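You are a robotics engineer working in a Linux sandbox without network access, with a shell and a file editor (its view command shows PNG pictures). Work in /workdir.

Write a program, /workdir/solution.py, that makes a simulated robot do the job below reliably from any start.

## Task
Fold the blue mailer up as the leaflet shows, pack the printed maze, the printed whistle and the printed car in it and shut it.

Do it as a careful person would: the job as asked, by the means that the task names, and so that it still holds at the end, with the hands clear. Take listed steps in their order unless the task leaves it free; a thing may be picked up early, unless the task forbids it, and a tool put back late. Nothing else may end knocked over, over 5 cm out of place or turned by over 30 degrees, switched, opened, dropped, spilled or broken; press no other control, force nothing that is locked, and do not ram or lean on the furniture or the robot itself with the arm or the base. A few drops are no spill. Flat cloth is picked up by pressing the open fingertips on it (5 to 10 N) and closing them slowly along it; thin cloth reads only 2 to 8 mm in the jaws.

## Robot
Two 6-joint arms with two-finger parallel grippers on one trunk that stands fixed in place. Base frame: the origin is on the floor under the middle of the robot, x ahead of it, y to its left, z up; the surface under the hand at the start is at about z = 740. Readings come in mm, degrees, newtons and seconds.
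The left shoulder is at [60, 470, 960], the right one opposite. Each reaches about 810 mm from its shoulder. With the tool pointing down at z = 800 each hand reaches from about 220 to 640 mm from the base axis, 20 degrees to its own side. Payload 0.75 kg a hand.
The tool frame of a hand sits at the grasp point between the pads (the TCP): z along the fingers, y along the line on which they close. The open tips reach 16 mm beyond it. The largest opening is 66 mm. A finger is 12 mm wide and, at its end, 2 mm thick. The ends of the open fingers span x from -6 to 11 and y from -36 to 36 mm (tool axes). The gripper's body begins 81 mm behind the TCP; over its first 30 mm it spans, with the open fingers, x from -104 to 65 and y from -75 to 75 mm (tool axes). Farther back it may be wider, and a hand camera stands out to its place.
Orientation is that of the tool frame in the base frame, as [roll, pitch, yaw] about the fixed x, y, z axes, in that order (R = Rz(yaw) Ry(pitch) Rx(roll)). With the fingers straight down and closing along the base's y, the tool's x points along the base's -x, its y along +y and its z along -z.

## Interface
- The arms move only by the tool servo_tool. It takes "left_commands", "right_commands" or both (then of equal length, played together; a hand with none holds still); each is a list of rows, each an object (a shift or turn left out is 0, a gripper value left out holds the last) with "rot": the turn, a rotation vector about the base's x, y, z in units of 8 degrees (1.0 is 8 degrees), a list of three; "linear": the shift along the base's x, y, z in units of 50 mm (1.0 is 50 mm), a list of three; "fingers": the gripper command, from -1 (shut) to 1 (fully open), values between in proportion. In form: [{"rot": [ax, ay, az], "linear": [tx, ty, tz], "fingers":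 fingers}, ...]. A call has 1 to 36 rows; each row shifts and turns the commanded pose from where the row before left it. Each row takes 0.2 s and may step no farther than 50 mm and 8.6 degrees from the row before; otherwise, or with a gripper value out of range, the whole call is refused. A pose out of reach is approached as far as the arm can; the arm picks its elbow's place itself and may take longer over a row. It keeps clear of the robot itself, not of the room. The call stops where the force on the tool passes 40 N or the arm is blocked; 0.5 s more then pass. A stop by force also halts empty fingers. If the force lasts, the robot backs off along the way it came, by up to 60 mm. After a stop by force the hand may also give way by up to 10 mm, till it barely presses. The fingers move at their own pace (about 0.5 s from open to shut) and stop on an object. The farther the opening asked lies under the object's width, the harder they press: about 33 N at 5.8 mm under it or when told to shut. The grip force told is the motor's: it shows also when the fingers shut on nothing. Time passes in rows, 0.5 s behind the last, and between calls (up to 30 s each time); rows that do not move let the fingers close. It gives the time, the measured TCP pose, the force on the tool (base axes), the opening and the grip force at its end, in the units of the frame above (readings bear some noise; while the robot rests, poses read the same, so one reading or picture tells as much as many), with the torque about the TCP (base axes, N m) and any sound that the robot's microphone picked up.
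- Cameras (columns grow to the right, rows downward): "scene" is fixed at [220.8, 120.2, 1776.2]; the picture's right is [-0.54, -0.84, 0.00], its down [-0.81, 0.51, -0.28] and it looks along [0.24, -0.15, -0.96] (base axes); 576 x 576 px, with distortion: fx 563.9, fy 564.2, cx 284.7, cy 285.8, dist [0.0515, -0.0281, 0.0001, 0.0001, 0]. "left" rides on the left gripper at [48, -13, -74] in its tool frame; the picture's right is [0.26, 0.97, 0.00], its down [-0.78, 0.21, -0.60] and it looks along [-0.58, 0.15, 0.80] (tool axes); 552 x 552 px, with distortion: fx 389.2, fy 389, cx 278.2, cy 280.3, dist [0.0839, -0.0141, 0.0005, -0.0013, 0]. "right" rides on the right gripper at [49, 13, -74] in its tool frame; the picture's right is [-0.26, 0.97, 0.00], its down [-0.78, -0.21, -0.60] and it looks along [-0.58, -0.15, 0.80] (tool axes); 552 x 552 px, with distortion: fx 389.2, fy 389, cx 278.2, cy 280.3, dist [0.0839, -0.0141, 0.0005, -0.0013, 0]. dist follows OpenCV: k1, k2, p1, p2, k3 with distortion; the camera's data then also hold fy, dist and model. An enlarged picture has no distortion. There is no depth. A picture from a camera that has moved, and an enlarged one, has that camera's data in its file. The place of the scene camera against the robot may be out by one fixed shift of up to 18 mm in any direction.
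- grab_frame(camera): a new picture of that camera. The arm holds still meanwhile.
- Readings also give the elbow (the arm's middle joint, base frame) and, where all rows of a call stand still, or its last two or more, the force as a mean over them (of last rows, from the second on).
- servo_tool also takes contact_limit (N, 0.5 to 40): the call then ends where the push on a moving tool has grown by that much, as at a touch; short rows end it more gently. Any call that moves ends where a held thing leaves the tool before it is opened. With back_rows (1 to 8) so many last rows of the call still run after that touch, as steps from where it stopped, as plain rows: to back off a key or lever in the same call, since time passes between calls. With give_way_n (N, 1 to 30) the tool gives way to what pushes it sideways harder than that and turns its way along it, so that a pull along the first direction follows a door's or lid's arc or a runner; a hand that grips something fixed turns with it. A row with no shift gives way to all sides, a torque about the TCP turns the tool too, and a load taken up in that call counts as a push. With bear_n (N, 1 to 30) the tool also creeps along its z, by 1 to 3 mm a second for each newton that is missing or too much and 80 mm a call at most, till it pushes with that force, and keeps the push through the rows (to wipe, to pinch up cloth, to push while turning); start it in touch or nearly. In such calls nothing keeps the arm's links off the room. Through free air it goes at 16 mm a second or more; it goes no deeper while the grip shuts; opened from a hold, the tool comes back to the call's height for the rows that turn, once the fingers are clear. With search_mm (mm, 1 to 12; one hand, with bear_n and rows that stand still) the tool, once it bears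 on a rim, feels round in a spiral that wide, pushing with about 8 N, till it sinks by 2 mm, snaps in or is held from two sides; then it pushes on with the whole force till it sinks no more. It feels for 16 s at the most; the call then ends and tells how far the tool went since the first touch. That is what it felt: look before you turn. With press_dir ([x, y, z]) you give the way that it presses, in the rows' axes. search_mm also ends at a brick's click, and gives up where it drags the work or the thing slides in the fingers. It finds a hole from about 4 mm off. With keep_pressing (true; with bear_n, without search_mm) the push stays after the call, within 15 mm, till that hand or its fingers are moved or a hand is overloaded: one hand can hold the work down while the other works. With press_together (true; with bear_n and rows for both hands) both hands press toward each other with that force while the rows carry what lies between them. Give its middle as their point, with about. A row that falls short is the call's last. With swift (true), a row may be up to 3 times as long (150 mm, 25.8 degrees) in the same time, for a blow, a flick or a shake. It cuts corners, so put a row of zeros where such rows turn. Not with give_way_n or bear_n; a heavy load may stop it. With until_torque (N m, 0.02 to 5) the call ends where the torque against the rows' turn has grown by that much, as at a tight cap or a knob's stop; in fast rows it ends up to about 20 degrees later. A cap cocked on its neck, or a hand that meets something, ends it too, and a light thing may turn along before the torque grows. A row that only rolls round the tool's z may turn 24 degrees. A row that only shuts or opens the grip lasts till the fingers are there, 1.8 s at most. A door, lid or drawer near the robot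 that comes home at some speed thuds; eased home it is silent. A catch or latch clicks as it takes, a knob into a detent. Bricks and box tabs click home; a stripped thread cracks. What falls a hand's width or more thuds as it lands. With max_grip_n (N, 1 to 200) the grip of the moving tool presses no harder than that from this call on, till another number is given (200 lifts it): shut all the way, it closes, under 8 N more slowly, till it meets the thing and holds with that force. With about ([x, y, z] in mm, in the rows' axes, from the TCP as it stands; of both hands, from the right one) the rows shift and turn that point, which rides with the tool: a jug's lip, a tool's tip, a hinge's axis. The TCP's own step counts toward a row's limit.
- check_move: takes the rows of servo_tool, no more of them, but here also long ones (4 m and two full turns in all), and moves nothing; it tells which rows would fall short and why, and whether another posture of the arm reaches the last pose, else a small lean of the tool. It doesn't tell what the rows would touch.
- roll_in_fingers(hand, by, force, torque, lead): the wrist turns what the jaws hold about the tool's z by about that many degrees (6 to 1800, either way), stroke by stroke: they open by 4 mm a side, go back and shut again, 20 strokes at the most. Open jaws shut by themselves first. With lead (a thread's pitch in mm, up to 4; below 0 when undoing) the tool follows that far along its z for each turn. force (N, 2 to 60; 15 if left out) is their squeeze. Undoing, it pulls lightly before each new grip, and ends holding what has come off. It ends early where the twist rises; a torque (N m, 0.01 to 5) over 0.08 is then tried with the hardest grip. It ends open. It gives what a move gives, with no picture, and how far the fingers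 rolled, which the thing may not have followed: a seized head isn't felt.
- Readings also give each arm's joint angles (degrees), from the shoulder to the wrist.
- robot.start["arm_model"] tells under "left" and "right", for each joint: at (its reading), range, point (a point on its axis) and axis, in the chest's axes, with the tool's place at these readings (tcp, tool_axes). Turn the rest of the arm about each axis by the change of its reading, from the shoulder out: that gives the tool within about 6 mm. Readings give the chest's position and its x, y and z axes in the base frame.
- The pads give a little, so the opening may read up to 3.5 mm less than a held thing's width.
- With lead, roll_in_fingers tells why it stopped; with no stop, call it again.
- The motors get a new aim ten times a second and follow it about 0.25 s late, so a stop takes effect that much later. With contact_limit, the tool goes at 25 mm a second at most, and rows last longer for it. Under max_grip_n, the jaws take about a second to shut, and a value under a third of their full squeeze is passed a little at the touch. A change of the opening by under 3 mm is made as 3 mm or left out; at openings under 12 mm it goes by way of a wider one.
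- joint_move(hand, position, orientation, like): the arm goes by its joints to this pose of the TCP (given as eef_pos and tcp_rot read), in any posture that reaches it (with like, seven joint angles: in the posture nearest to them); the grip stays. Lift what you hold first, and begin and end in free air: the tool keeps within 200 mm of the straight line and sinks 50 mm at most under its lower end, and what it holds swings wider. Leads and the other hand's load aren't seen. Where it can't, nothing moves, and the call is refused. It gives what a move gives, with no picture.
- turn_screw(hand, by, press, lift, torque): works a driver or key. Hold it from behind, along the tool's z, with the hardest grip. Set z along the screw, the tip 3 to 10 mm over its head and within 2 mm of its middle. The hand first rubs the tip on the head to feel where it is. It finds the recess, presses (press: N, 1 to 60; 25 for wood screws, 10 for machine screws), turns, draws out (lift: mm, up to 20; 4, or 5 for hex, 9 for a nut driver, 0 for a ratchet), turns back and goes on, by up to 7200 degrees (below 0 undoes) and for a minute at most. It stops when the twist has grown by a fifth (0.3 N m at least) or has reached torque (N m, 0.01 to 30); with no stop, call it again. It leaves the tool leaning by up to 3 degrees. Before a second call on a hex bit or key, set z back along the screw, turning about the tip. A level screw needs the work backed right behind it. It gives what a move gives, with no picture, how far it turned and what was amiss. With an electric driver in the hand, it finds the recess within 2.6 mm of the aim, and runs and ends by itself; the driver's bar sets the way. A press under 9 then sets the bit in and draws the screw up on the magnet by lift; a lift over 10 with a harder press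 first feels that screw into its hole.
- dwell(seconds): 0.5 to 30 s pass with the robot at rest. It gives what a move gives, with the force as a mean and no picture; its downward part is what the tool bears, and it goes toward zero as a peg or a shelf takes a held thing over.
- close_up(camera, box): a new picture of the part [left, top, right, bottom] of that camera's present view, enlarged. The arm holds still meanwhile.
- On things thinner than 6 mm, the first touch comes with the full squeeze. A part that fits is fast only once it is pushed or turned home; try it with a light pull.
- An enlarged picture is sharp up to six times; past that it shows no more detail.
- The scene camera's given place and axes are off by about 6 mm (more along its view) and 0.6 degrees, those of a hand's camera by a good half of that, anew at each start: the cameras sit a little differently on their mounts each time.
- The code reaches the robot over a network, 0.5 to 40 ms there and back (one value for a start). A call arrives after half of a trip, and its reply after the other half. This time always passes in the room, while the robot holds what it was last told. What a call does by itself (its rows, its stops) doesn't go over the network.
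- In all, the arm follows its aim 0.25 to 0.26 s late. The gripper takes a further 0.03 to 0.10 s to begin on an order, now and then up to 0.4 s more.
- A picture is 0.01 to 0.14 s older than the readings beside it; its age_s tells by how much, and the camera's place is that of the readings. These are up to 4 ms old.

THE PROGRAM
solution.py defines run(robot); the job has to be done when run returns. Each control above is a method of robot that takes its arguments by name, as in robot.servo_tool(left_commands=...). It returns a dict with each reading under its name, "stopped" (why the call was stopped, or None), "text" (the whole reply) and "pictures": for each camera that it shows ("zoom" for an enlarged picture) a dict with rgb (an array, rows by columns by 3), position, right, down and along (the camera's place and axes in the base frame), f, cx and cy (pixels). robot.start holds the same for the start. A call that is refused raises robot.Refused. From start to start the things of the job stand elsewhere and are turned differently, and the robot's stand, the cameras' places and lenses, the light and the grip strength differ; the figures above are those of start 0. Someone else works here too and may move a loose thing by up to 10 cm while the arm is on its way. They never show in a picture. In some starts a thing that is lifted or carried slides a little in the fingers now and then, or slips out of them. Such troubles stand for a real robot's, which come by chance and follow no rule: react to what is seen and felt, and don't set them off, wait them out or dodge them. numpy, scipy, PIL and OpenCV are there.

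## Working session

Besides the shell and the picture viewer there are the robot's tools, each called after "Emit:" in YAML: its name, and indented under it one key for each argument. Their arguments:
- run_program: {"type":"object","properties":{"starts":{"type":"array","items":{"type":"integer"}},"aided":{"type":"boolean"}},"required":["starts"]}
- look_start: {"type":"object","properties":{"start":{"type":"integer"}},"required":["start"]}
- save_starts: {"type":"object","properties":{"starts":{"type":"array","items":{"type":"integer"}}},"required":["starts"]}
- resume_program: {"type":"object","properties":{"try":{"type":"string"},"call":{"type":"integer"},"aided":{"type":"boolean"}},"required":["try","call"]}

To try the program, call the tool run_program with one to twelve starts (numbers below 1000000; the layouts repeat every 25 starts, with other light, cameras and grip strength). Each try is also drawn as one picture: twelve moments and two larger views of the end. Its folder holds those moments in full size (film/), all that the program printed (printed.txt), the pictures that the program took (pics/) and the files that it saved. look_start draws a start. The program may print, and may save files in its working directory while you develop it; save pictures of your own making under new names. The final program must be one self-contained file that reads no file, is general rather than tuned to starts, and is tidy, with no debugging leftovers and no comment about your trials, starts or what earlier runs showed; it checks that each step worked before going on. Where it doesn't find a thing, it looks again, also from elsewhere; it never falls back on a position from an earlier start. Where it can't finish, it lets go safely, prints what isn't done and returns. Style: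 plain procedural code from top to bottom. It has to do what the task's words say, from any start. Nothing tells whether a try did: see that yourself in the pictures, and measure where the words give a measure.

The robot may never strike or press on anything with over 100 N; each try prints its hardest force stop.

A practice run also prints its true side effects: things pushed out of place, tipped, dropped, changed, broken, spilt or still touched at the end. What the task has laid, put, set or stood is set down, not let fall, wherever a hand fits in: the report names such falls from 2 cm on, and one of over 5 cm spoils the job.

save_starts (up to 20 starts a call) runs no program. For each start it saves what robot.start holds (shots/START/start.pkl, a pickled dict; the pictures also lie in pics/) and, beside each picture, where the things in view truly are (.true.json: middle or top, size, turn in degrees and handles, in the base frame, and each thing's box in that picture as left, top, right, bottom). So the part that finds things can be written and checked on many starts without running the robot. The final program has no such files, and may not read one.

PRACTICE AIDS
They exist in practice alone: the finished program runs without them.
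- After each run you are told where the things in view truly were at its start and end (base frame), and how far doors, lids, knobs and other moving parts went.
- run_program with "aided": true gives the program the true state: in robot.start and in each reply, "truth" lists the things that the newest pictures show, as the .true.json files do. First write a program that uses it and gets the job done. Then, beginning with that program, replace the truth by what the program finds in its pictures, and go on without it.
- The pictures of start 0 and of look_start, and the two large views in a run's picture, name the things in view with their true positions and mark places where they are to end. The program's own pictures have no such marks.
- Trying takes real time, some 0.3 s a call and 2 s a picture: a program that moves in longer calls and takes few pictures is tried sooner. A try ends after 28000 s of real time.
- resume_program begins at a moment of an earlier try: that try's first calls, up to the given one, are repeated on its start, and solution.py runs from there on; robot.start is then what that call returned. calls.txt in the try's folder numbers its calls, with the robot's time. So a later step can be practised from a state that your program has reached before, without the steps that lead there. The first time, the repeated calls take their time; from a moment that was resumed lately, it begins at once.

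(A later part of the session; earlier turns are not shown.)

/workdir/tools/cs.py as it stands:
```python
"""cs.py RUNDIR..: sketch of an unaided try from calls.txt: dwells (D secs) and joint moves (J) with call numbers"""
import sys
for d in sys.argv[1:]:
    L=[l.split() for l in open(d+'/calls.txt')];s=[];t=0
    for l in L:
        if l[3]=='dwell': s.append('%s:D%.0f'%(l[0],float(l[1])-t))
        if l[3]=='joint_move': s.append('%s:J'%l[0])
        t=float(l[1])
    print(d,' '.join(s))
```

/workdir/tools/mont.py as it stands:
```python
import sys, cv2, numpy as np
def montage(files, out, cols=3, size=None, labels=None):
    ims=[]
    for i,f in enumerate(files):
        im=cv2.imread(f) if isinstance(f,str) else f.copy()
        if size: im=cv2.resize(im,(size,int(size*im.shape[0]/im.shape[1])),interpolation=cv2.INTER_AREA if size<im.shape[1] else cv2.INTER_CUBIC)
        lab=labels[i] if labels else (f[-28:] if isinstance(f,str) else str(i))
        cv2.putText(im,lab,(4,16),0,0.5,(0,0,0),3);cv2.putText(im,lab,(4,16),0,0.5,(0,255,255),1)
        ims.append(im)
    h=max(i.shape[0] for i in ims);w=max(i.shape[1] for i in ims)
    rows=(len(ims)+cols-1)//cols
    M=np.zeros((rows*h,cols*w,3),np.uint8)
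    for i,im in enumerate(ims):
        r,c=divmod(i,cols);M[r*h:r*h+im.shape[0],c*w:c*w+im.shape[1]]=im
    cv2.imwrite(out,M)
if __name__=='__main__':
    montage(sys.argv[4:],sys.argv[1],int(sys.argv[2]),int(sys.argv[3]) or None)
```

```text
truly, at the end (base frame, mm): blue mailer middle [389.0, -20.0, 741.0], turned -91.0 degrees; printed maze middle [404.0, -18.0, 751.0], turned 180.0 degrees; blue mailer inside top [393.0, -20.0, 743.0], turned -91.0 degrees; printed whistle middle [409.0, 32.0, 751.0], turned -18.0 degrees; printed car middle [402.0, -73.0, 752.0], turned 180.0 degrees; transfer tape middle [285.0, 330.0, 750.0], turned -99.0 degrees; blue mailer right wall top middle [387.0, -111.0, 806.0], turned to 90.9 degrees (shut 90.0, open 0.0); blue mailer right outer wall middle [387.0, -114.0, 774.0], turned to 89.6 degrees (shut 90.0, open 0.0); blue mailer right inner wall middle [387.0, -107.0, 774.0], turned to 88.5 degrees (shut 90.0, open 0.0); blue mailer right lid wing middle [388.0, -99.0, 780.0], turned to 98.0 degrees (shut 90.0, open 0.0); blue mailer left wall top middle [391.0, 70.0, 807.0], turned to 86.7 degrees (shut 90.0, open 0.0); blue mailer left outer wall middle [391.0, 73.0, 774.0], turned to 89.6 degrees (shut 90.0, open 0.0); blue mailer left front ear middle [358.0, 70.0, 773.0], turned to 89.6 degrees (shut 90.0, open 0.0); blue mailer left inner wall middle [391.0, 66.0, 775.0], turned to 92.7 degrees (shut 90.0, open 0.0); blue mailer left lid wing middle [392.0, 60.0, 780.0], turned to 94.1 degrees (shut 90.0, open 0.0); blue mailer lid middle [390.0, -20.0, 804.0], turned to 91.5 degrees (shut 90.0, open 0.0)
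truly, parts that move: blue mailer front wall turns from 90 (shut) to 0 (open) degrees: 0 at the start, 0 to 148.1 on the way, 89.4 at the end; blue mailer left outer wall turns from 90 (shut) to 0 (open) degrees: -0 at the start, -0.2 to 90.4 on the way, 89.6 at the end; blue mailer left front ear turns from 90 (shut) to 0 (open) degrees: -0 at the start, -27.8 to 155 on the way, 89.6 at the end; blue mailer left wall top turns from 90 (shut) to 0 (open) degrees: 0 at the start, -0.4 to 99.2 on the way, 86.7 at the end; blue mailer back wall turns from 90 (shut) to 0 (open) degrees: -0 at the start, -0.1 to 92.3 on the way, 90.8 at the end; blue mailer left back ear turns from 90 (shut) to 0 (open) degrees: 0 at the start, -22.5 to 149.6 on the way, 89.6 at the end; blue mailer left lid wing turns from 90 (shut) to 0 (open) degrees: 0 at the start, 0 to 157.3 on the way, 94.1 at the end; blue mailer left inner wall turns from 90 (shut) to 0 (open) degrees: 0 at the start, 0 to 110.2 on the way, 92.7 at the end
The mailer is folded, packed and shut.

start 73519: the program ran to its end; ended at 1552 s after 657 calls; force stops 0; side effects: none; picture: runs/118_start73519/film.png
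truly, at the start (base frame, mm): blue mailer middle [338.0, -56.0, 741.0], turned -121.0 degrees; printed maze middle [452.0, 262.0, 748.0], turned 177.0 degrees; blue mailer inside top [341.0, -58.0, 743.0], turned -121.0 degrees; printed whistle middle [570.0, 56.0, 748.0], turned -108.0 degrees; printed car middle [566.0, 221.0, 749.0], turned 163.0 degrees; blue mailer back wall middle [417.0, -102.0, 741.0], turned to -0.0 degrees (shut 90.0, open 0.0); blue mailer front wall middle [259.0, -9.0, 741.0], turned to 0.0 degrees (shut 90.0, open 0.0); blue mailer right outer wall middle [274.0, -164.0, 741.0], turned to -0.0 degrees (shut 90.0, open 0.0); blue mailer right back ear middle [356.0, -202.0, 741.0], turned to 0.0 degrees (shut 90.0, open 0.0); blue mailer left outer wall middle [402.0, 53.0, 741.0], turned to -0.0 degrees (shut 90.0, open 0.0); blue mailer left back ear middle [474.0, -1.0, 741.0], turned to 0.0 degrees (shut 90.0, open 0.0); blue mailer right front ear middle [201.0, -110.0, 741.0], turned to -0.0 degrees (shut 90.0, open 0.0); blue mailer right wall top middle [255.0, -195.0, 741.0], turned to 0.0 degrees (shut 90.0, open 0.0); blue mailer left front ear middle [319.0, 90.0, 741.0], turned to -0.0 degrees (shut 90.0, open 0.0); blue mailer lid middle [494.0, -148.0, 741.0], turned to -0.0 degrees (shut 90.0, open 0.0); blue mailer left wall top middle [420.0, 84.0, 741.0], turned to 0.0 degrees (shut 90.0, open 0.0)
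truly, at the end (base frame, mm): blue mailer middle [395.0, -14.0, 741.0], turned -89.0 degrees; printed maze middle [409.0, -10.0, 751.0], turned -180.0 degrees; blue mailer inside top [399.0, -14.0, 743.0], turned -89.0 degrees; printed whistle middle [413.0, 39.0, 751.0], turned -18.0 degrees; printed car middle [412.0, -66.0, 752.0], turned -179.0 degrees; transfer tape middle [285.0, 230.0, 750.0], turned -99.0 degrees; blue mailer right wall top middle [396.0, -104.0, 806.0], turned to 91.3 degrees (shut 90.0, open 0.0); blue mailer right outer wall middle [396.0, -107.0, 774.0], turned to 89.6 degrees (shut 90.0, open 0.0); blue mailer right inner wall middle [396.0, -100.0, 774.0], turned to 88.1 degrees (shut 90.0, open 0.0); blue mailer right lid wing middle [396.0, -93.0, 780.0], turned to 96.5 degrees (shut 90.0, open 0.0); blue mailer left wall top middle [394.0, 77.0, 807.0], turned to 88.5 degrees (shut 90.0, open 0.0); blue mailer left outer wall middle [394.0, 80.0, 774.0], turned to 89.6 degrees (shut 90.0, open 0.0); blue mailer left front ear middle [361.0, 76.0, 773.0], turned to 89.5 degrees (shut 90.0, open 0.0); blue mailer left lid wing middle [395.0, 65.0, 780.0], turned to 97.3 degrees (shut 90.0, open 0.0); blue mailer lid middle [395.0, -14.0, 804.0], turned to 91.2 degrees (shut 90.0, open 0.0); blue mailer front wall middle [335.0, -14.0, 774.0], turned to 89.2 degrees (shut 90.0, open 0.0)
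truly, parts that move: blue mailer back wall turns from 90 (shut) to 0 (open) degrees: -0 at the start, -0.1 to 139.4 on the way, 91.1 at the end; blue mailer front wall turns from 90 (shut) to 0 (open) degrees: 0 at the start, 0 to 148.3 on the way, 89.2 at the end; blue mailer right outer wall turns from 90 (shut) to 0 (open) degrees: -0 at the start, -0.1 to 90.4 on the way, 89.6 at the end; blue mailer right back ear turns from 90 (shut) to 0 (open) degrees: 0 at the start, -22.7 to 151.2 on the way, 89.5 at the end; blue mailer left outer wall turns from 90 (shut) to 0 (open) degrees: -0 at the start, -0.2 to 90.4 on the way, 89.6 at the end; blue mailer left back ear turns from 90 (shut) to 0 (open) degrees: 0 at the start, -22.7 to 153.5 on the way, 89.8 at the end; blue mailer right front ear turns from 90 (shut) to 0 (open) degrees: -0 at the start, -27.8 to 149.7 on the way, 89.5 at the end; blue mailer right wall top turns from 90 (shut) to 0 (open) degrees: 0 at the start, 0 to 99.6 on the way, 91.3 at the end
The mailer is folded, packed and shut.

start 74570: the program ran to its end; ended at 1668 s after 713 calls; force stops 0; side effects: none; picture: runs/118_start74570/film.png
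truly, at the start (base frame, mm): blue mailer middle [309.0, -36.0, 741.0], turned -117.0 degrees; printed maze middle [335.0, 259.0, 748.0], turned -142.0 degrees; blue mailer inside top [312.0, -38.0, 743.0], turned -117.0 degrees; printed whistle middle [612.0, 132.0, 748.0], turned -71.0 degrees; printed car middle [461.0, 242.0, 749.0], turned -177.0 degrees; blue mailer front wall middle [227.0, 5.0, 741.0], turned to 0.0 degrees (shut 90.0, open 0.0); blue mailer right outer wall middle [252.0, -149.0, 741.0], turned to -0.0 degrees (shut 90.0, open 0.0); blue mailer back wall middle [391.0, -78.0, 741.0], turned to -0.0 degrees (shut 90.0, open 0.0); blue mailer right front ear middle [176.0, -99.0, 741.0], turned to -0.0 degrees (shut 90.0, open 0.0); blue mailer right wall top middle [236.0, -181.0, 741.0], turned to 0.0 degrees (shut 90.0, open 0.0); blue mailer right back ear middle [337.0, -181.0, 741.0], turned to 0.0 degrees (shut 90.0, open 0.0); transfer tape middle [235.0, 280.0, 750.0], turned -99.0 degrees; blue mailer left inner wall middle [398.0, 139.0, 741.0], turned to 0.0 degrees (shut 90.0, open 0.0); blue mailer right inner wall middle [220.0, -212.0, 741.0], turned to 0.0 degrees (shut 90.0, open 0.0); blue mailer left outer wall middle [366.0, 76.0, 741.0], turned to -0.0 degrees (shut 90.0, open 0.0); blue mailer left front ear middle [281.0, 108.0, 741.0], turned to -0.0 degrees (shut 90.0, open 0.0)
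truly, at the end (base frame, mm): blue mailer middle [394.0, -11.0, 741.0], turned -90.0 degrees; printed maze middle [408.0, -8.0, 751.0], turned -180.0 degrees; blue mailer inside top [398.0, -11.0, 743.0], turned -90.0 degrees; printed whistle middle [412.0, 42.0, 751.0], turned -16.0 degrees; printed car middle [406.0, -65.0, 752.0], turned -177.0 degrees; transfer tape middle [235.0, 280.0, 750.0], turned -99.0 degrees; blue mailer right wall top middle [395.0, -102.0, 807.0], turned to 90.2 degrees (shut 90.0, open 0.0); blue mailer right outer wall middle [395.0, -105.0, 774.0], turned to 89.6 degrees (shut 90.0, open 0.0); blue mailer right inner wall middle [395.0, -98.0, 774.0], turned to 89.2 degrees (shut 90.0, open 0.0); blue mailer right lid wing middle [396.0, -92.0, 780.0], turned to 93.5 degrees (shut 90.0, open 0.0); blue mailer left wall top middle [394.0, 79.0, 807.0], turned to 86.7 degrees (shut 90.0, open 0.0); blue mailer left outer wall middle [394.0, 82.0, 774.0], turned to 89.6 degrees (shut 90.0, open 0.0); blue mailer left front ear middle [361.0, 78.0, 773.0], turned to 89.5 degrees (shut 90.0, open 0.0); blue mailer left inner wall middle [394.0, 75.0, 775.0], turned to 92.7 degrees (shut 90.0, open 0.0); blue mailer left lid wing middle [395.0, 68.0, 780.0], turned to 96.7 degrees (shut 90.0, open 0.0); tape tray middle [655.0, 280.0, 754.0], turned 168.0 degrees
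truly, parts that move: blue mailer front wall turns from 90 (shut) to 0 (open) degrees: 0 at the start, 0 to 151.8 on the way, 89.4 at the end; blue mailer right outer wall turns from 90 (shut) to 0 (open) degrees: -0 at the start, -0.1 to 90.4 on the way, 89.6 at the end; blue mailer back wall turns from 90 (shut) to 0 (open) degrees: -0 at the start, -0.1 to 140 on the way, 91 at the end; blue mailer right front ear turns from 90 (shut) to 0 (open) degrees: -0 at the start, -42.1 to 156.6 on the way, 89.5 at the end; blue mailer right wall top turns from 90 (shut) to 0 (open) degrees: 0 at the start, 0 to 99.3 on the way, 90.2 at the end; blue mailer right back ear turns from 90 (shut) to 0 (open) degrees: 0 at the start, -27.1 to 148.9 on the way, 89.5 at the end; blue mailer left inner wall turns from 90 (shut) to 0 (open) degrees: 0 at the start, 0 to 110.2 on the way, 92.7 at the end; blue mailer right inner wall turns from 90 (shut) to 0 (open) degrees: 0 at the start, -0.1 to 109.7 on the way, 89.2 at the end
The mailer is folded, packed and shut.

start 75621: the program ran to its end; ended at 1490 s after 636 calls; force stops 0; side effects: none; picture: runs/118_start75621/film.png
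truly, at the start (base frame, mm): blue mailer middle [345.0, -199.0, 741.0], turned -68.0 degrees; printed maze middle [426.0, 280.0, 748.0], turned -150.0 degrees; blue mailer inside top [349.0, -198.0, 743.0], turned -68.0 degrees; printed whistle middle [535.0, 118.0, 748.0], turned -75.0 degrees; printed car middle [519.0, 197.0, 749.0], turned 172.0 degrees; transfer tape middle [285.0, 230.0, 750.0], turned -99.0 degrees; blue mailer left outer wall middle [298.0, -82.0, 741.0], turned to -0.0 degrees (shut 90.0, open 0.0); blue mailer left back ear middle [386.0, -58.0, 741.0], turned to 0.0 degrees (shut 90.0, open 0.0); blue mailer left wall top middle [285.0, -49.0, 741.0], turned to 0.0 degrees (shut 90.0, open 0.0); blue mailer back wall middle [430.0, -165.0, 741.0], turned to -0.0 degrees (shut 90.0, open 0.0); blue mailer left front ear middle [218.0, -125.0, 741.0], turned to -0.0 degrees (shut 90.0, open 0.0); blue mailer left inner wall middle [272.0, -16.0, 741.0], turned to 0.0 degrees (shut 90.0, open 0.0); blue mailer front wall middle [260.0, -233.0, 741.0], turned to 0.0 degrees (shut 90.0, open 0.0); blue mailer left lid wing middle [475.0, -33.0, 741.0], turned to 0.0 degrees (shut 90.0, open 0.0); blue mailer lid middle [514.0, -132.0, 741.0], turned to -0.0 degrees (shut 90.0, open 0.0); blue mailer right outer wall middle [391.0, -316.0, 741.0], turned to -0.0 degrees (shut 90.0, open 0.0)
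truly, at the end (base frame, mm): blue mailer middle [397.0, -17.0, 741.0], turned -90.0 degrees; printed maze middle [411.0, -13.0, 751.0], turned 179.0 degrees; blue mailer inside top [401.0, -17.0, 743.0], turned -90.0 degrees; printed whistle middle [408.0, 43.0, 751.0], turned 163.0 degrees; printed car middle [410.0, -69.0, 752.0], turned -180.0 degrees; transfer tape middle [285.0, 230.0, 750.0], turned -99.0 degrees; blue mailer right wall top middle [397.0, -107.0, 806.0], turned to 92.2 degrees (shut 90.0, open 0.0); blue mailer right outer wall middle [397.0, -110.0, 774.0], turned to 89.6 degrees (shut 90.0, open 0.0); blue mailer right front ear middle [364.0, -107.0, 773.0], turned to 89.5 degrees (shut 90.0, open 0.0); blue mailer right inner wall middle [397.0, -103.0, 774.0], turned to 87.1 degrees (shut 90.0, open 0.0); blue mailer right lid wing middle [398.0, -94.0, 780.0], turned to 99.9 degrees (shut 90.0, open 0.0); blue mailer right back ear middle [429.0, -107.0, 772.0], turned to 89.5 degrees (shut 90.0, open 0.0); blue mailer left wall top middle [397.0, 74.0, 806.0], turned to 92.9 degrees (shut 90.0, open 0.0); blue mailer left outer wall middle [397.0, 77.0, 774.0], turned to 89.6 degrees (shut 90.0, open 0.0); blue mailer left inner wall middle [397.0, 70.0, 774.0], turned to 86.4 degrees (shut 90.0, open 0.0); blue mailer left lid wing middle [398.0, 62.0, 780.0], turned to 98.1 degrees (shut 90.0, open 0.0)
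truly, parts that move: blue mailer left outer wall turns from 90 (shut) to 0 (open) degrees: -0 at the start, -0.2 to 90.5 on the way, 89.6 at the end; blue mailer left back ear turns from 90 (shut) to 0 (open) degrees: 0 at the start, -22.5 to 155.9 on the way, 89.5 at the end; blue mailer left wall top turns from 90 (shut) to 0 (open) degrees: 0 at the start, -0.4 to 99.2 on the way, 92.9 at the end; blue mailer back wall turns from 90 (shut) to 0 (open) degrees: -0 at the start, -0.1 to 139.3 on the way, 91.1 at the end; blue mailer left front ear turns from 90 (shut) to 0 (open) degrees: -0 at the start, -27.8 to 150.1 on the way, 89.5 at the end; blue mailer left inner wall turns from 90 (shut) to 0 (open) degrees: 0 at the start, 0 to 108.9 on the way, 86.4 at the end; blue mailer front wall turns from 90 (shut) to 0 (open) degrees: 0 at the start, 0 to 148.1 on the way, 89.2 at the end; blue mailer left lid wing turns from 90 (shut) to 0 (open) degrees: 0 at the start, 0 to 163.8 on the way, 98.1 at the end
The mailer is folded, packed and shut.

start 76672: the program ran to its end; ended at 1505 s after 645 calls; force stops 0; side effects: none; picture: runs/118_start76672/film.png
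truly, at the start (base frame, mm): blue mailer middle [337.0, -72.0, 741.0], turned -121.0 degrees; printed maze middle [371.0, 252.0, 748.0], turned 164.0 degrees; blue mailer inside top [341.0, -74.0, 743.0], turned -121.0 degrees; printed whistle middle [568.0, 46.0, 748.0], turned -62.0 degrees; printed car middle [549.0, 184.0, 749.0], turned -132.0 degrees; blue mailer back wall middle [416.0, -120.0, 741.0], turned to -0.0 degrees (shut 90.0, open 0.0); blue mailer right back ear middle [355.0, -218.0, 741.0], turned to 0.0 degrees (shut 90.0, open 0.0); blue mailer lid middle [493.0, -166.0, 741.0], turned to -0.0 degrees (shut 90.0, open 0.0); blue mailer right lid wing middle [439.0, -257.0, 741.0], turned to 0.0 degrees (shut 90.0, open 0.0); blue mailer right outer wall middle [272.0, -180.0, 741.0], turned to -0.0 degrees (shut 90.0, open 0.0); blue mailer left back ear middle [474.0, -19.0, 741.0], turned to 0.0 degrees (shut 90.0, open 0.0); blue mailer right wall top middle [254.0, -211.0, 741.0], turned to 0.0 degrees (shut 90.0, open 0.0); blue mailer left lid wing middle [548.0, -75.0, 741.0], turned to 0.0 degrees (shut 90.0, open 0.0); blue mailer front wall middle [259.0, -25.0, 741.0], turned to 0.0 degrees (shut 90.0, open 0.0); blue mailer left outer wall middle [402.0, 36.0, 741.0], turned to -0.0 degrees (shut 90.0, open 0.0); blue mailer right inner wall middle [236.0, -241.0, 741.0], turned to 0.0 degrees (shut 90.0, open 0.0)
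truly, at the end (base frame, mm): blue mailer middle [391.0, -21.0, 741.0], turned -92.0 degrees; printed maze middle [410.0, -17.0, 751.0], turned 177.0 degrees; blue mailer inside top [395.0, -21.0, 743.0], turned -92.0 degrees; printed whistle middle [414.0, 32.0, 751.0], turned -16.0 degrees; printed car middle [410.0, -72.0, 752.0], turned 180.0 degrees; transfer tape middle [285.0, 230.0, 750.0], turned -99.0 degrees; blue mailer right wall top middle [387.0, -111.0, 806.0], turned to 91.3 degrees (shut 90.0, open 0.0); blue mailer right outer wall middle [387.0, -114.0, 774.0], turned to 89.6 degrees (shut 90.0, open 0.0); blue mailer right inner wall middle [388.0, -107.0, 774.0], turned to 88.1 degrees (shut 90.0, open 0.0); blue mailer right lid wing middle [389.0, -99.0, 780.0], turned to 98.5 degrees (shut 90.0, open 0.0); blue mailer left wall top middle [395.0, 70.0, 807.0], turned to 89.2 degrees (shut 90.0, open 0.0); blue mailer left outer wall middle [395.0, 73.0, 774.0], turned to 89.6 degrees (shut 90.0, open 0.0); blue mailer left front ear middle [362.0, 71.0, 773.0], turned to 89.6 degrees (shut 90.0, open 0.0); blue mailer left inner wall middle [395.0, 66.0, 775.0], turned to 90.2 degrees (shut 90.0, open 0.0); blue mailer left lid wing middle [395.0, 58.0, 780.0], turned to 97.1 degrees (shut 90.0, open 0.0); blue mailer lid middle [392.0, -21.0, 804.0], turned to 91.2 degrees (shut 90.0, open 0.0)
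truly, parts that move: blue mailer back wall turns from 90 (shut) to 0 (open) degrees: -0 at the start, -0.1 to 92.3 on the way, 91.1 at the end; blue mailer right back ear turns from 90 (shut) to 0 (open) degrees: 0 at the start, -23 to 153.1 on the way, 89.5 at the end; blue mailer lid turns from 90 (shut) to 0 (open) degrees: -0 at the start, -4.1 to 91.2 on the way, 91.2 at the end; blue mailer right lid wing turns from 90 (shut) to 0 (open) degrees: 0 at the start, -21.1 to 164.6 on the way, 98.5 at the end; blue mailer right outer wall turns from 90 (shut) to 0 (open) degrees: -0 at the start, -0 to 90.4 on the way, 89.6 at the end; blue mailer left back ear turns from 90 (shut) to 0 (open) degrees: 0 at the start, -23 to 152.1 on the way, 89.9 at the end; blue mailer right wall top turns from 90 (shut) to 0 (open) degrees: 0 at the start, 0 to 99.4 on the way, 91.3 at the end; blue mailer left lid wing turns from 90 (shut) to 0 (open) degrees: 0 at the start, 0 to 162.3 on the way, 97.1 at the end
The mailer is folded, packed and shut.

start 77723: the program ran to its end; ended at 1603 s after 681 calls; force stops 1, the hardest at 40 N; side effects: none; picture: runs/118_start77723/film.png
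truly, at the start (base frame, mm): blue mailer middle [344.0, -55.0, 741.0], turned -123.0 degrees; printed maze middle [359.0, 212.0, 748.0], turned -176.0 degrees; blue mailer inside top [347.0, -57.0, 743.0], turned -123.0 degrees; printed whistle middle [579.0, 118.0, 748.0], turned -101.0 degrees; printed car middle [450.0, 233.0, 749.0], turned -173.0 degrees; transfer tape middle [285.0, 230.0, 750.0], turned -99.0 degrees; blue mailer left inner wall middle [453.0, 109.0, 741.0], turned to 0.0 degrees (shut 90.0, open 0.0); blue mailer left front ear middle [333.0, 92.0, 741.0], turned to -0.0 degrees (shut 90.0, open 0.0); blue mailer left wall top middle [433.0, 80.0, 741.0], turned to 0.0 degrees (shut 90.0, open 0.0); blue mailer left outer wall middle [414.0, 50.0, 741.0], turned to -0.0 degrees (shut 90.0, open 0.0); blue mailer front wall middle [268.0, -5.0, 741.0], turned to 0.0 degrees (shut 90.0, open 0.0); blue mailer right front ear middle [205.0, -102.0, 741.0], turned to -0.0 degrees (shut 90.0, open 0.0); blue mailer right outer wall middle [275.0, -160.0, 741.0], turned to -0.0 degrees (shut 90.0, open 0.0); blue mailer right wall top middle [255.0, -190.0, 741.0], turned to 0.0 degrees (shut 90.0, open 0.0); blue mailer back wall middle [421.0, -106.0, 741.0], turned to -0.0 degrees (shut 90.0, open 0.0); blue mailer right back ear middle [355.0, -202.0, 741.0], turned to 0.0 degrees (shut 90.0, open 0.0)
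truly, at the end (base frame, mm): blue mailer middle [389.0, -16.0, 741.0], turned -90.0 degrees; printed maze middle [405.0, -14.0, 751.0], turned -180.0 degrees; blue mailer inside top [393.0, -16.0, 743.0], turned -90.0 degrees; printed whistle middle [399.0, 45.0, 751.0], turned 166.0 degrees; printed car middle [402.0, -70.0, 752.0], turned -180.0 degrees; transfer tape middle [285.0, 230.0, 750.0], turned -99.0 degrees; blue mailer right wall top middle [389.0, -106.0, 806.0], turned to 91.1 degrees (shut 90.0, open 0.0); blue mailer right outer wall middle [389.0, -110.0, 774.0], turned to 89.6 degrees (shut 90.0, open 0.0); blue mailer right inner wall middle [389.0, -102.0, 774.0], turned to 88.2 degrees (shut 90.0, open 0.0); blue mailer right lid wing middle [390.0, -95.0, 780.0], turned to 97.6 degrees (shut 90.0, open 0.0); blue mailer left wall top middle [389.0, 74.0, 806.0], turned to 90.8 degrees (shut 90.0, open 0.0); blue mailer left outer wall middle [389.0, 77.0, 774.0], turned to 89.6 degrees (shut 90.0, open 0.0); blue mailer left inner wall middle [389.0, 70.0, 774.0], turned to 88.6 degrees (shut 90.0, open 0.0); blue mailer left lid wing middle [389.0, 63.0, 780.0], turned to 96.8 degrees (shut 90.0, open 0.0); blue mailer lid middle [389.0, -16.0, 804.0], turned to 91.1 degrees (shut 90.0, open 0.0); blue mailer front wall middle [329.0, -16.0, 774.0], turned to 89.2 degrees (shut 90.0, open 0.0)
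truly, parts that move: blue mailer left inner wall turns from 90 (shut) to 0 (open) degrees: 0 at the start, 0 to 109.8 on the way, 88.6 at the end; blue mailer left front ear turns from 90 (shut) to 0 (open) degrees: -0 at the start, -30.1 to 154.2 on the way, 89.5 at the end; blue mailer left wall top turns from 90 (shut) to 0 (open) degrees: 0 at the start, -0.4 to 99 on the way, 90.8 at the end; blue mailer left outer wall turns from 90 (shut) to 0 (open) degrees: -0 at the start, -0.2 to 90.4 on the way, 89.6 at the end; blue mailer front wall turns from 90 (shut) to 0 (open) degrees: 0 at the start, 0 to 148.9 on the way, 89.2 at the end; blue mailer right front ear turns from 90 (shut) to 0 (open) degrees: -0 at the start, -30.1 to 153.1 on the way, 89.5 at the end; blue mailer right outer wall turns from 90 (shut) to 0 (open) degrees: -0 at the start, -0.1 to 90.4 on the way, 89.6 at the end; blue mailer right wall top turns from 90 (shut) to 0 (open) degrees: 0 at the start, 0 to 99.5 on the way, 91.1 at the end
The mailer is folded, packed and shut.

start 78774: the program ran to its end; ended at 1536 s after 641 calls; force stops 0; side effects: none; picture: runs/118_start78774/film.png
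truly, at the start (base frame, mm): blue mailer middle [328.0, -103.0, 741.0], turned -77.0 degrees; printed maze middle [382.0, 198.0, 748.0], turned -179.0 degrees; blue mailer inside top [331.0, -103.0, 743.0], turned -77.0 degrees; printed whistle middle [546.0, 121.0, 748.0], turned -108.0 degrees; printed car middle [480.0, 216.0, 749.0], turned 171.0 degrees; blue mailer front wall middle [239.0, -124.0, 741.0], turned to 0.0 degrees (shut 90.0, open 0.0); blue mailer right outer wall middle [356.0, -226.0, 741.0], turned to -0.0 degrees (shut 90.0, open 0.0); blue mailer back wall middle [417.0, -83.0, 741.0], turned to -0.0 degrees (shut 90.0, open 0.0); blue mailer right front ear middle [266.0, -237.0, 741.0], turned to -0.0 degrees (shut 90.0, open 0.0); blue mailer right back ear middle [442.0, -196.0, 741.0], turned to 0.0 degrees (shut 90.0, open 0.0); blue mailer right wall top middle [364.0, -261.0, 741.0], turned to 0.0 degrees (shut 90.0, open 0.0); transfer tape middle [285.0, 230.0, 750.0], turned -99.0 degrees; blue mailer left outer wall middle [299.0, 19.0, 741.0], turned to -0.0 degrees (shut 90.0, open 0.0); blue mailer left front ear middle [213.0, -11.0, 741.0], turned to -0.0 degrees (shut 90.0, open 0.0); blue mailer left back ear middle [389.0, 30.0, 741.0], turned to 0.0 degrees (shut 90.0, open 0.0); blue mailer right inner wall middle [372.0, -295.0, 741.0], turned to 0.0 degrees (shut 90.0, open 0.0)
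truly, at the end (base frame, mm): blue mailer middle [398.0, -17.0, 741.0], turned -90.0 degrees; printed maze middle [413.0, -14.0, 751.0], turned 178.0 degrees; blue mailer inside top [402.0, -17.0, 743.0], turned -90.0 degrees; printed whistle middle [405.0, 43.0, 751.0], turned 163.0 degrees; printed car middle [411.0, -71.0, 752.0], turned -179.0 degrees; transfer tape middle [285.0, 230.0, 750.0], turned -99.0 degrees; blue mailer right wall top middle [399.0, -108.0, 806.0], turned to 91.3 degrees (shut 90.0, open 0.0); blue mailer right outer wall middle [399.0, -111.0, 774.0], turned to 89.6 degrees (shut 90.0, open 0.0); blue mailer right inner wall middle [399.0, -104.0, 774.0], turned to 88.1 degrees (shut 90.0, open 0.0); blue mailer right lid wing middle [399.0, -96.0, 780.0], turned to 97.5 degrees (shut 90.0, open 0.0); blue mailer left wall top middle [398.0, 73.0, 806.0], turned to 92.3 degrees (shut 90.0, open 0.0); blue mailer left outer wall middle [398.0, 76.0, 774.0], turned to 89.6 degrees (shut 90.0, open 0.0); blue mailer left front ear middle [365.0, 73.0, 773.0], turned to 89.5 degrees (shut 90.0, open 0.0); blue mailer left inner wall middle [398.0, 69.0, 774.0], turned to 87.0 degrees (shut 90.0, open 0.0); blue mailer left lid wing middle [399.0, 62.0, 780.0], turned to 94.9 degrees (shut 90.0, open 0.0); blue mailer lid middle [399.0, -17.0, 804.0], turned to 91.3 degrees (shut 90.0, open 0.0)
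truly, parts that move: blue mailer front wall turns from 90 (shut) to 0 (open) degrees: 0 at the start, 0 to 149.3 on the way, 89.4 at the end; blue mailer right outer wall turns from 90 (shut) to 0 (open) degrees: -0 at the start, -0.1 to 90.4 on the way, 89.6 at the end; blue mailer back wall turns from 90 (shut) to 0 (open) degrees: -0 at the start, -0.1 to 139.9 on the way, 91 at the end; blue mailer right front ear turns from 90 (shut) to 0 (open) degrees: -0 at the start, -31.9 to 149.8 on the way, 89.5 at the end; blue mailer right back ear turns from 90 (shut) to 0 (open) degrees: 0 at the start, -26.1 to 149 on the way, 89.5 at the end; blue mailer right wall top turns from 90 (shut) to 0 (open) degrees: 0 at the start, 0 to 99.5 on the way, 91.3 at the end; blue mailer left outer wall turns from 90 (shut) to 0 (open) degrees: -0 at the start, -0.2 to 90.4 on the way, 89.6 at the end; blue mailer left front ear turns from 90 (shut) to 0 (open) degrees: -0 at the start, -31.9 to 155.1 on the way, 89.5 at the end
The mailer is folded, packed and shut.
```

```bash
cd /workdir; F=""; for d in runs/118_*; do F="$F $(ls $d/pics/*_right.png | sort -V | tail -2 | head -1)"; done; python3 tools/mont.py view/a.png 4 400 $F; python3 tools/cs.py runs/118_start77723 runs/118_start74570; cmp solution.py sol_116.py && echo same; grep -n "open(\|import \|print(" solution.py; grep -n -i "truth\|trial\|start [0-9]\|run [0-9]\|debug" solution.py; awk 'length>120' solution.py | wc -l; wc -l solution.py
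```

```text
runs/118_start77723 1:J 2:J 151:D7 177:D16 219:D26 244:D6 255:D2 280:D26 290:D16 301:D16 326:D16 336:D16 367:D6 379:D16 395:J 398:J 464:D8 476:D6 488:D16 614:D4 625:D16 648:D16 675:D21
runs/118_start74570 1:J 2:J 170:D6 196:D16 238:D26 263:D6 276:D6 287:D2 312:D26 322:D16 333:D16 358:D16 368:D16 391:D6 403:D16 464:D9 476:D6 488:D16 630:D4 641:D16 666:D16 707:D21
same
8:import re
9:from collections import Counter
10:from contextlib import suppress
11:from types import SimpleNamespace
13:import cv2
14:import numpy as np
15:from numpy.linalg import inv, norm
16:from scipy.ndimage import map_coordinates
17:from scipy.optimize import least_squares
18:from scipy.spatial import cKDTree
19:from scipy.spatial.transform import Rotation
1941:            print(f'Stopped because {reason}. Not done:', ', '.join(name for name, _ in STEPS[number:]))
1943:    print('The mailer is folded, packed and shut.')
0
1943 solution.py
```

View /workdir/view/a.png

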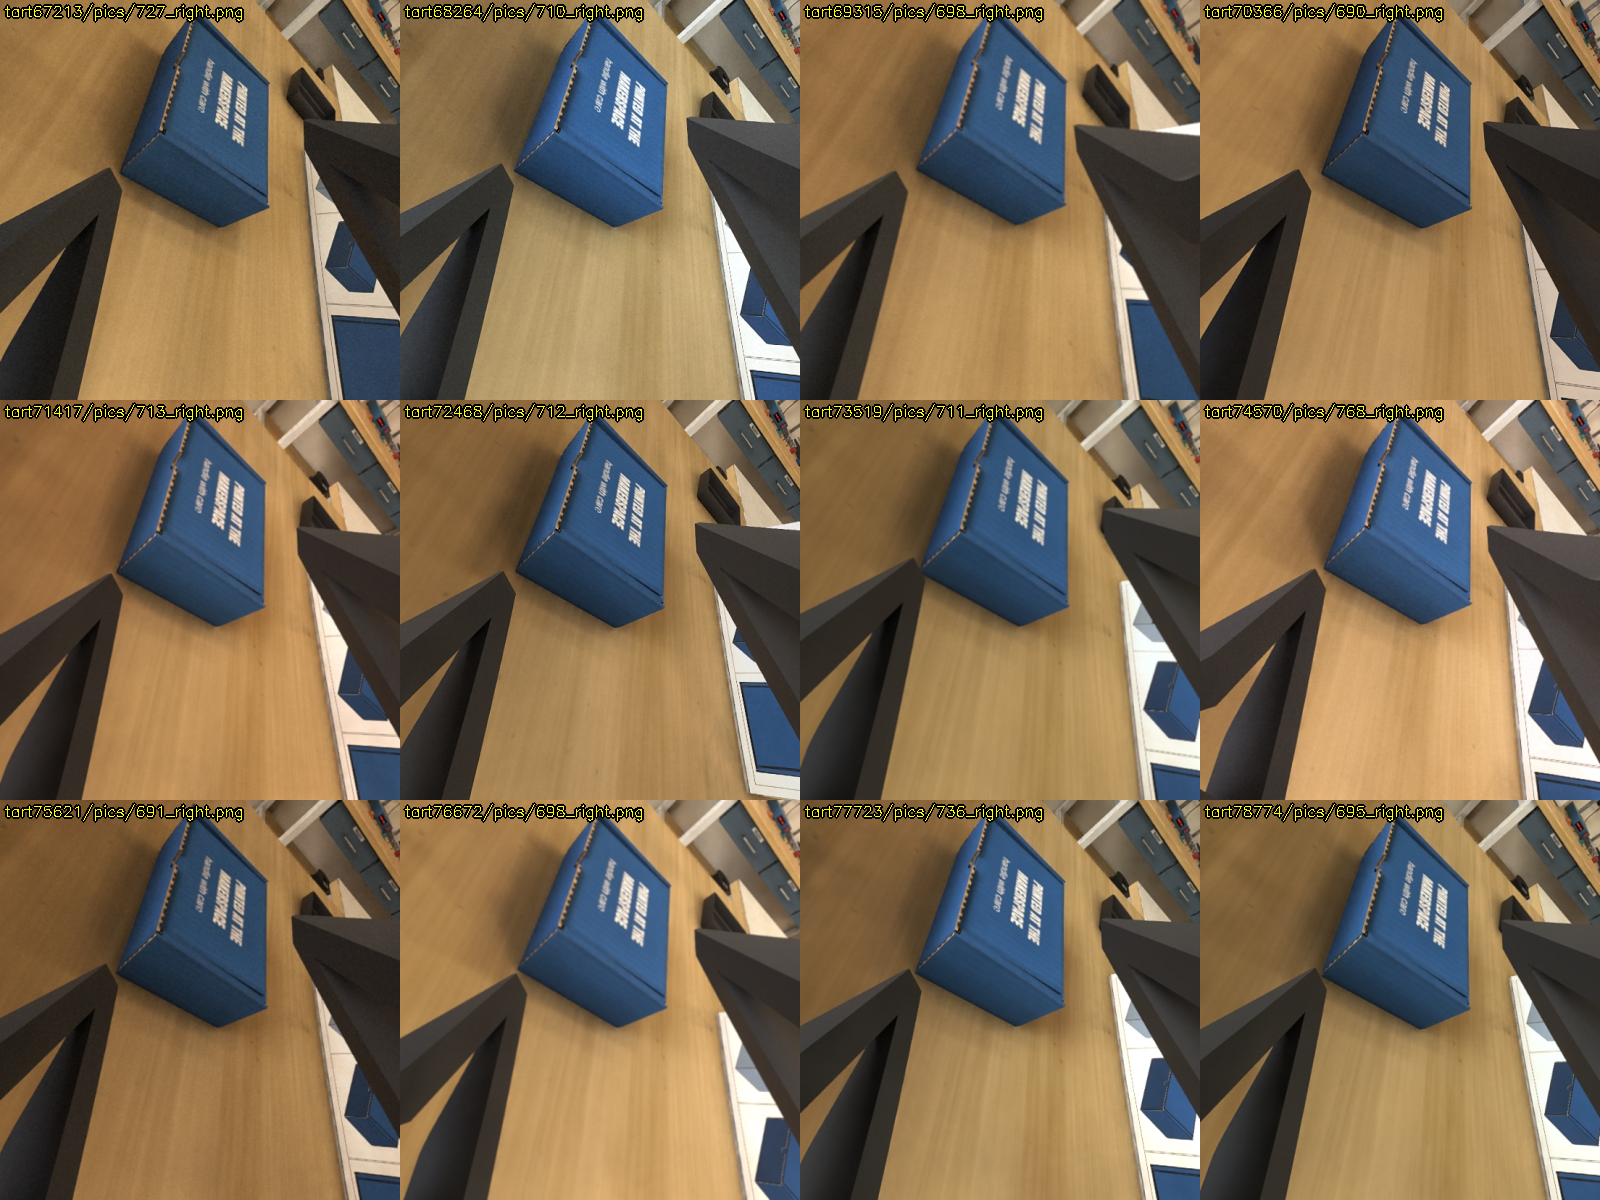

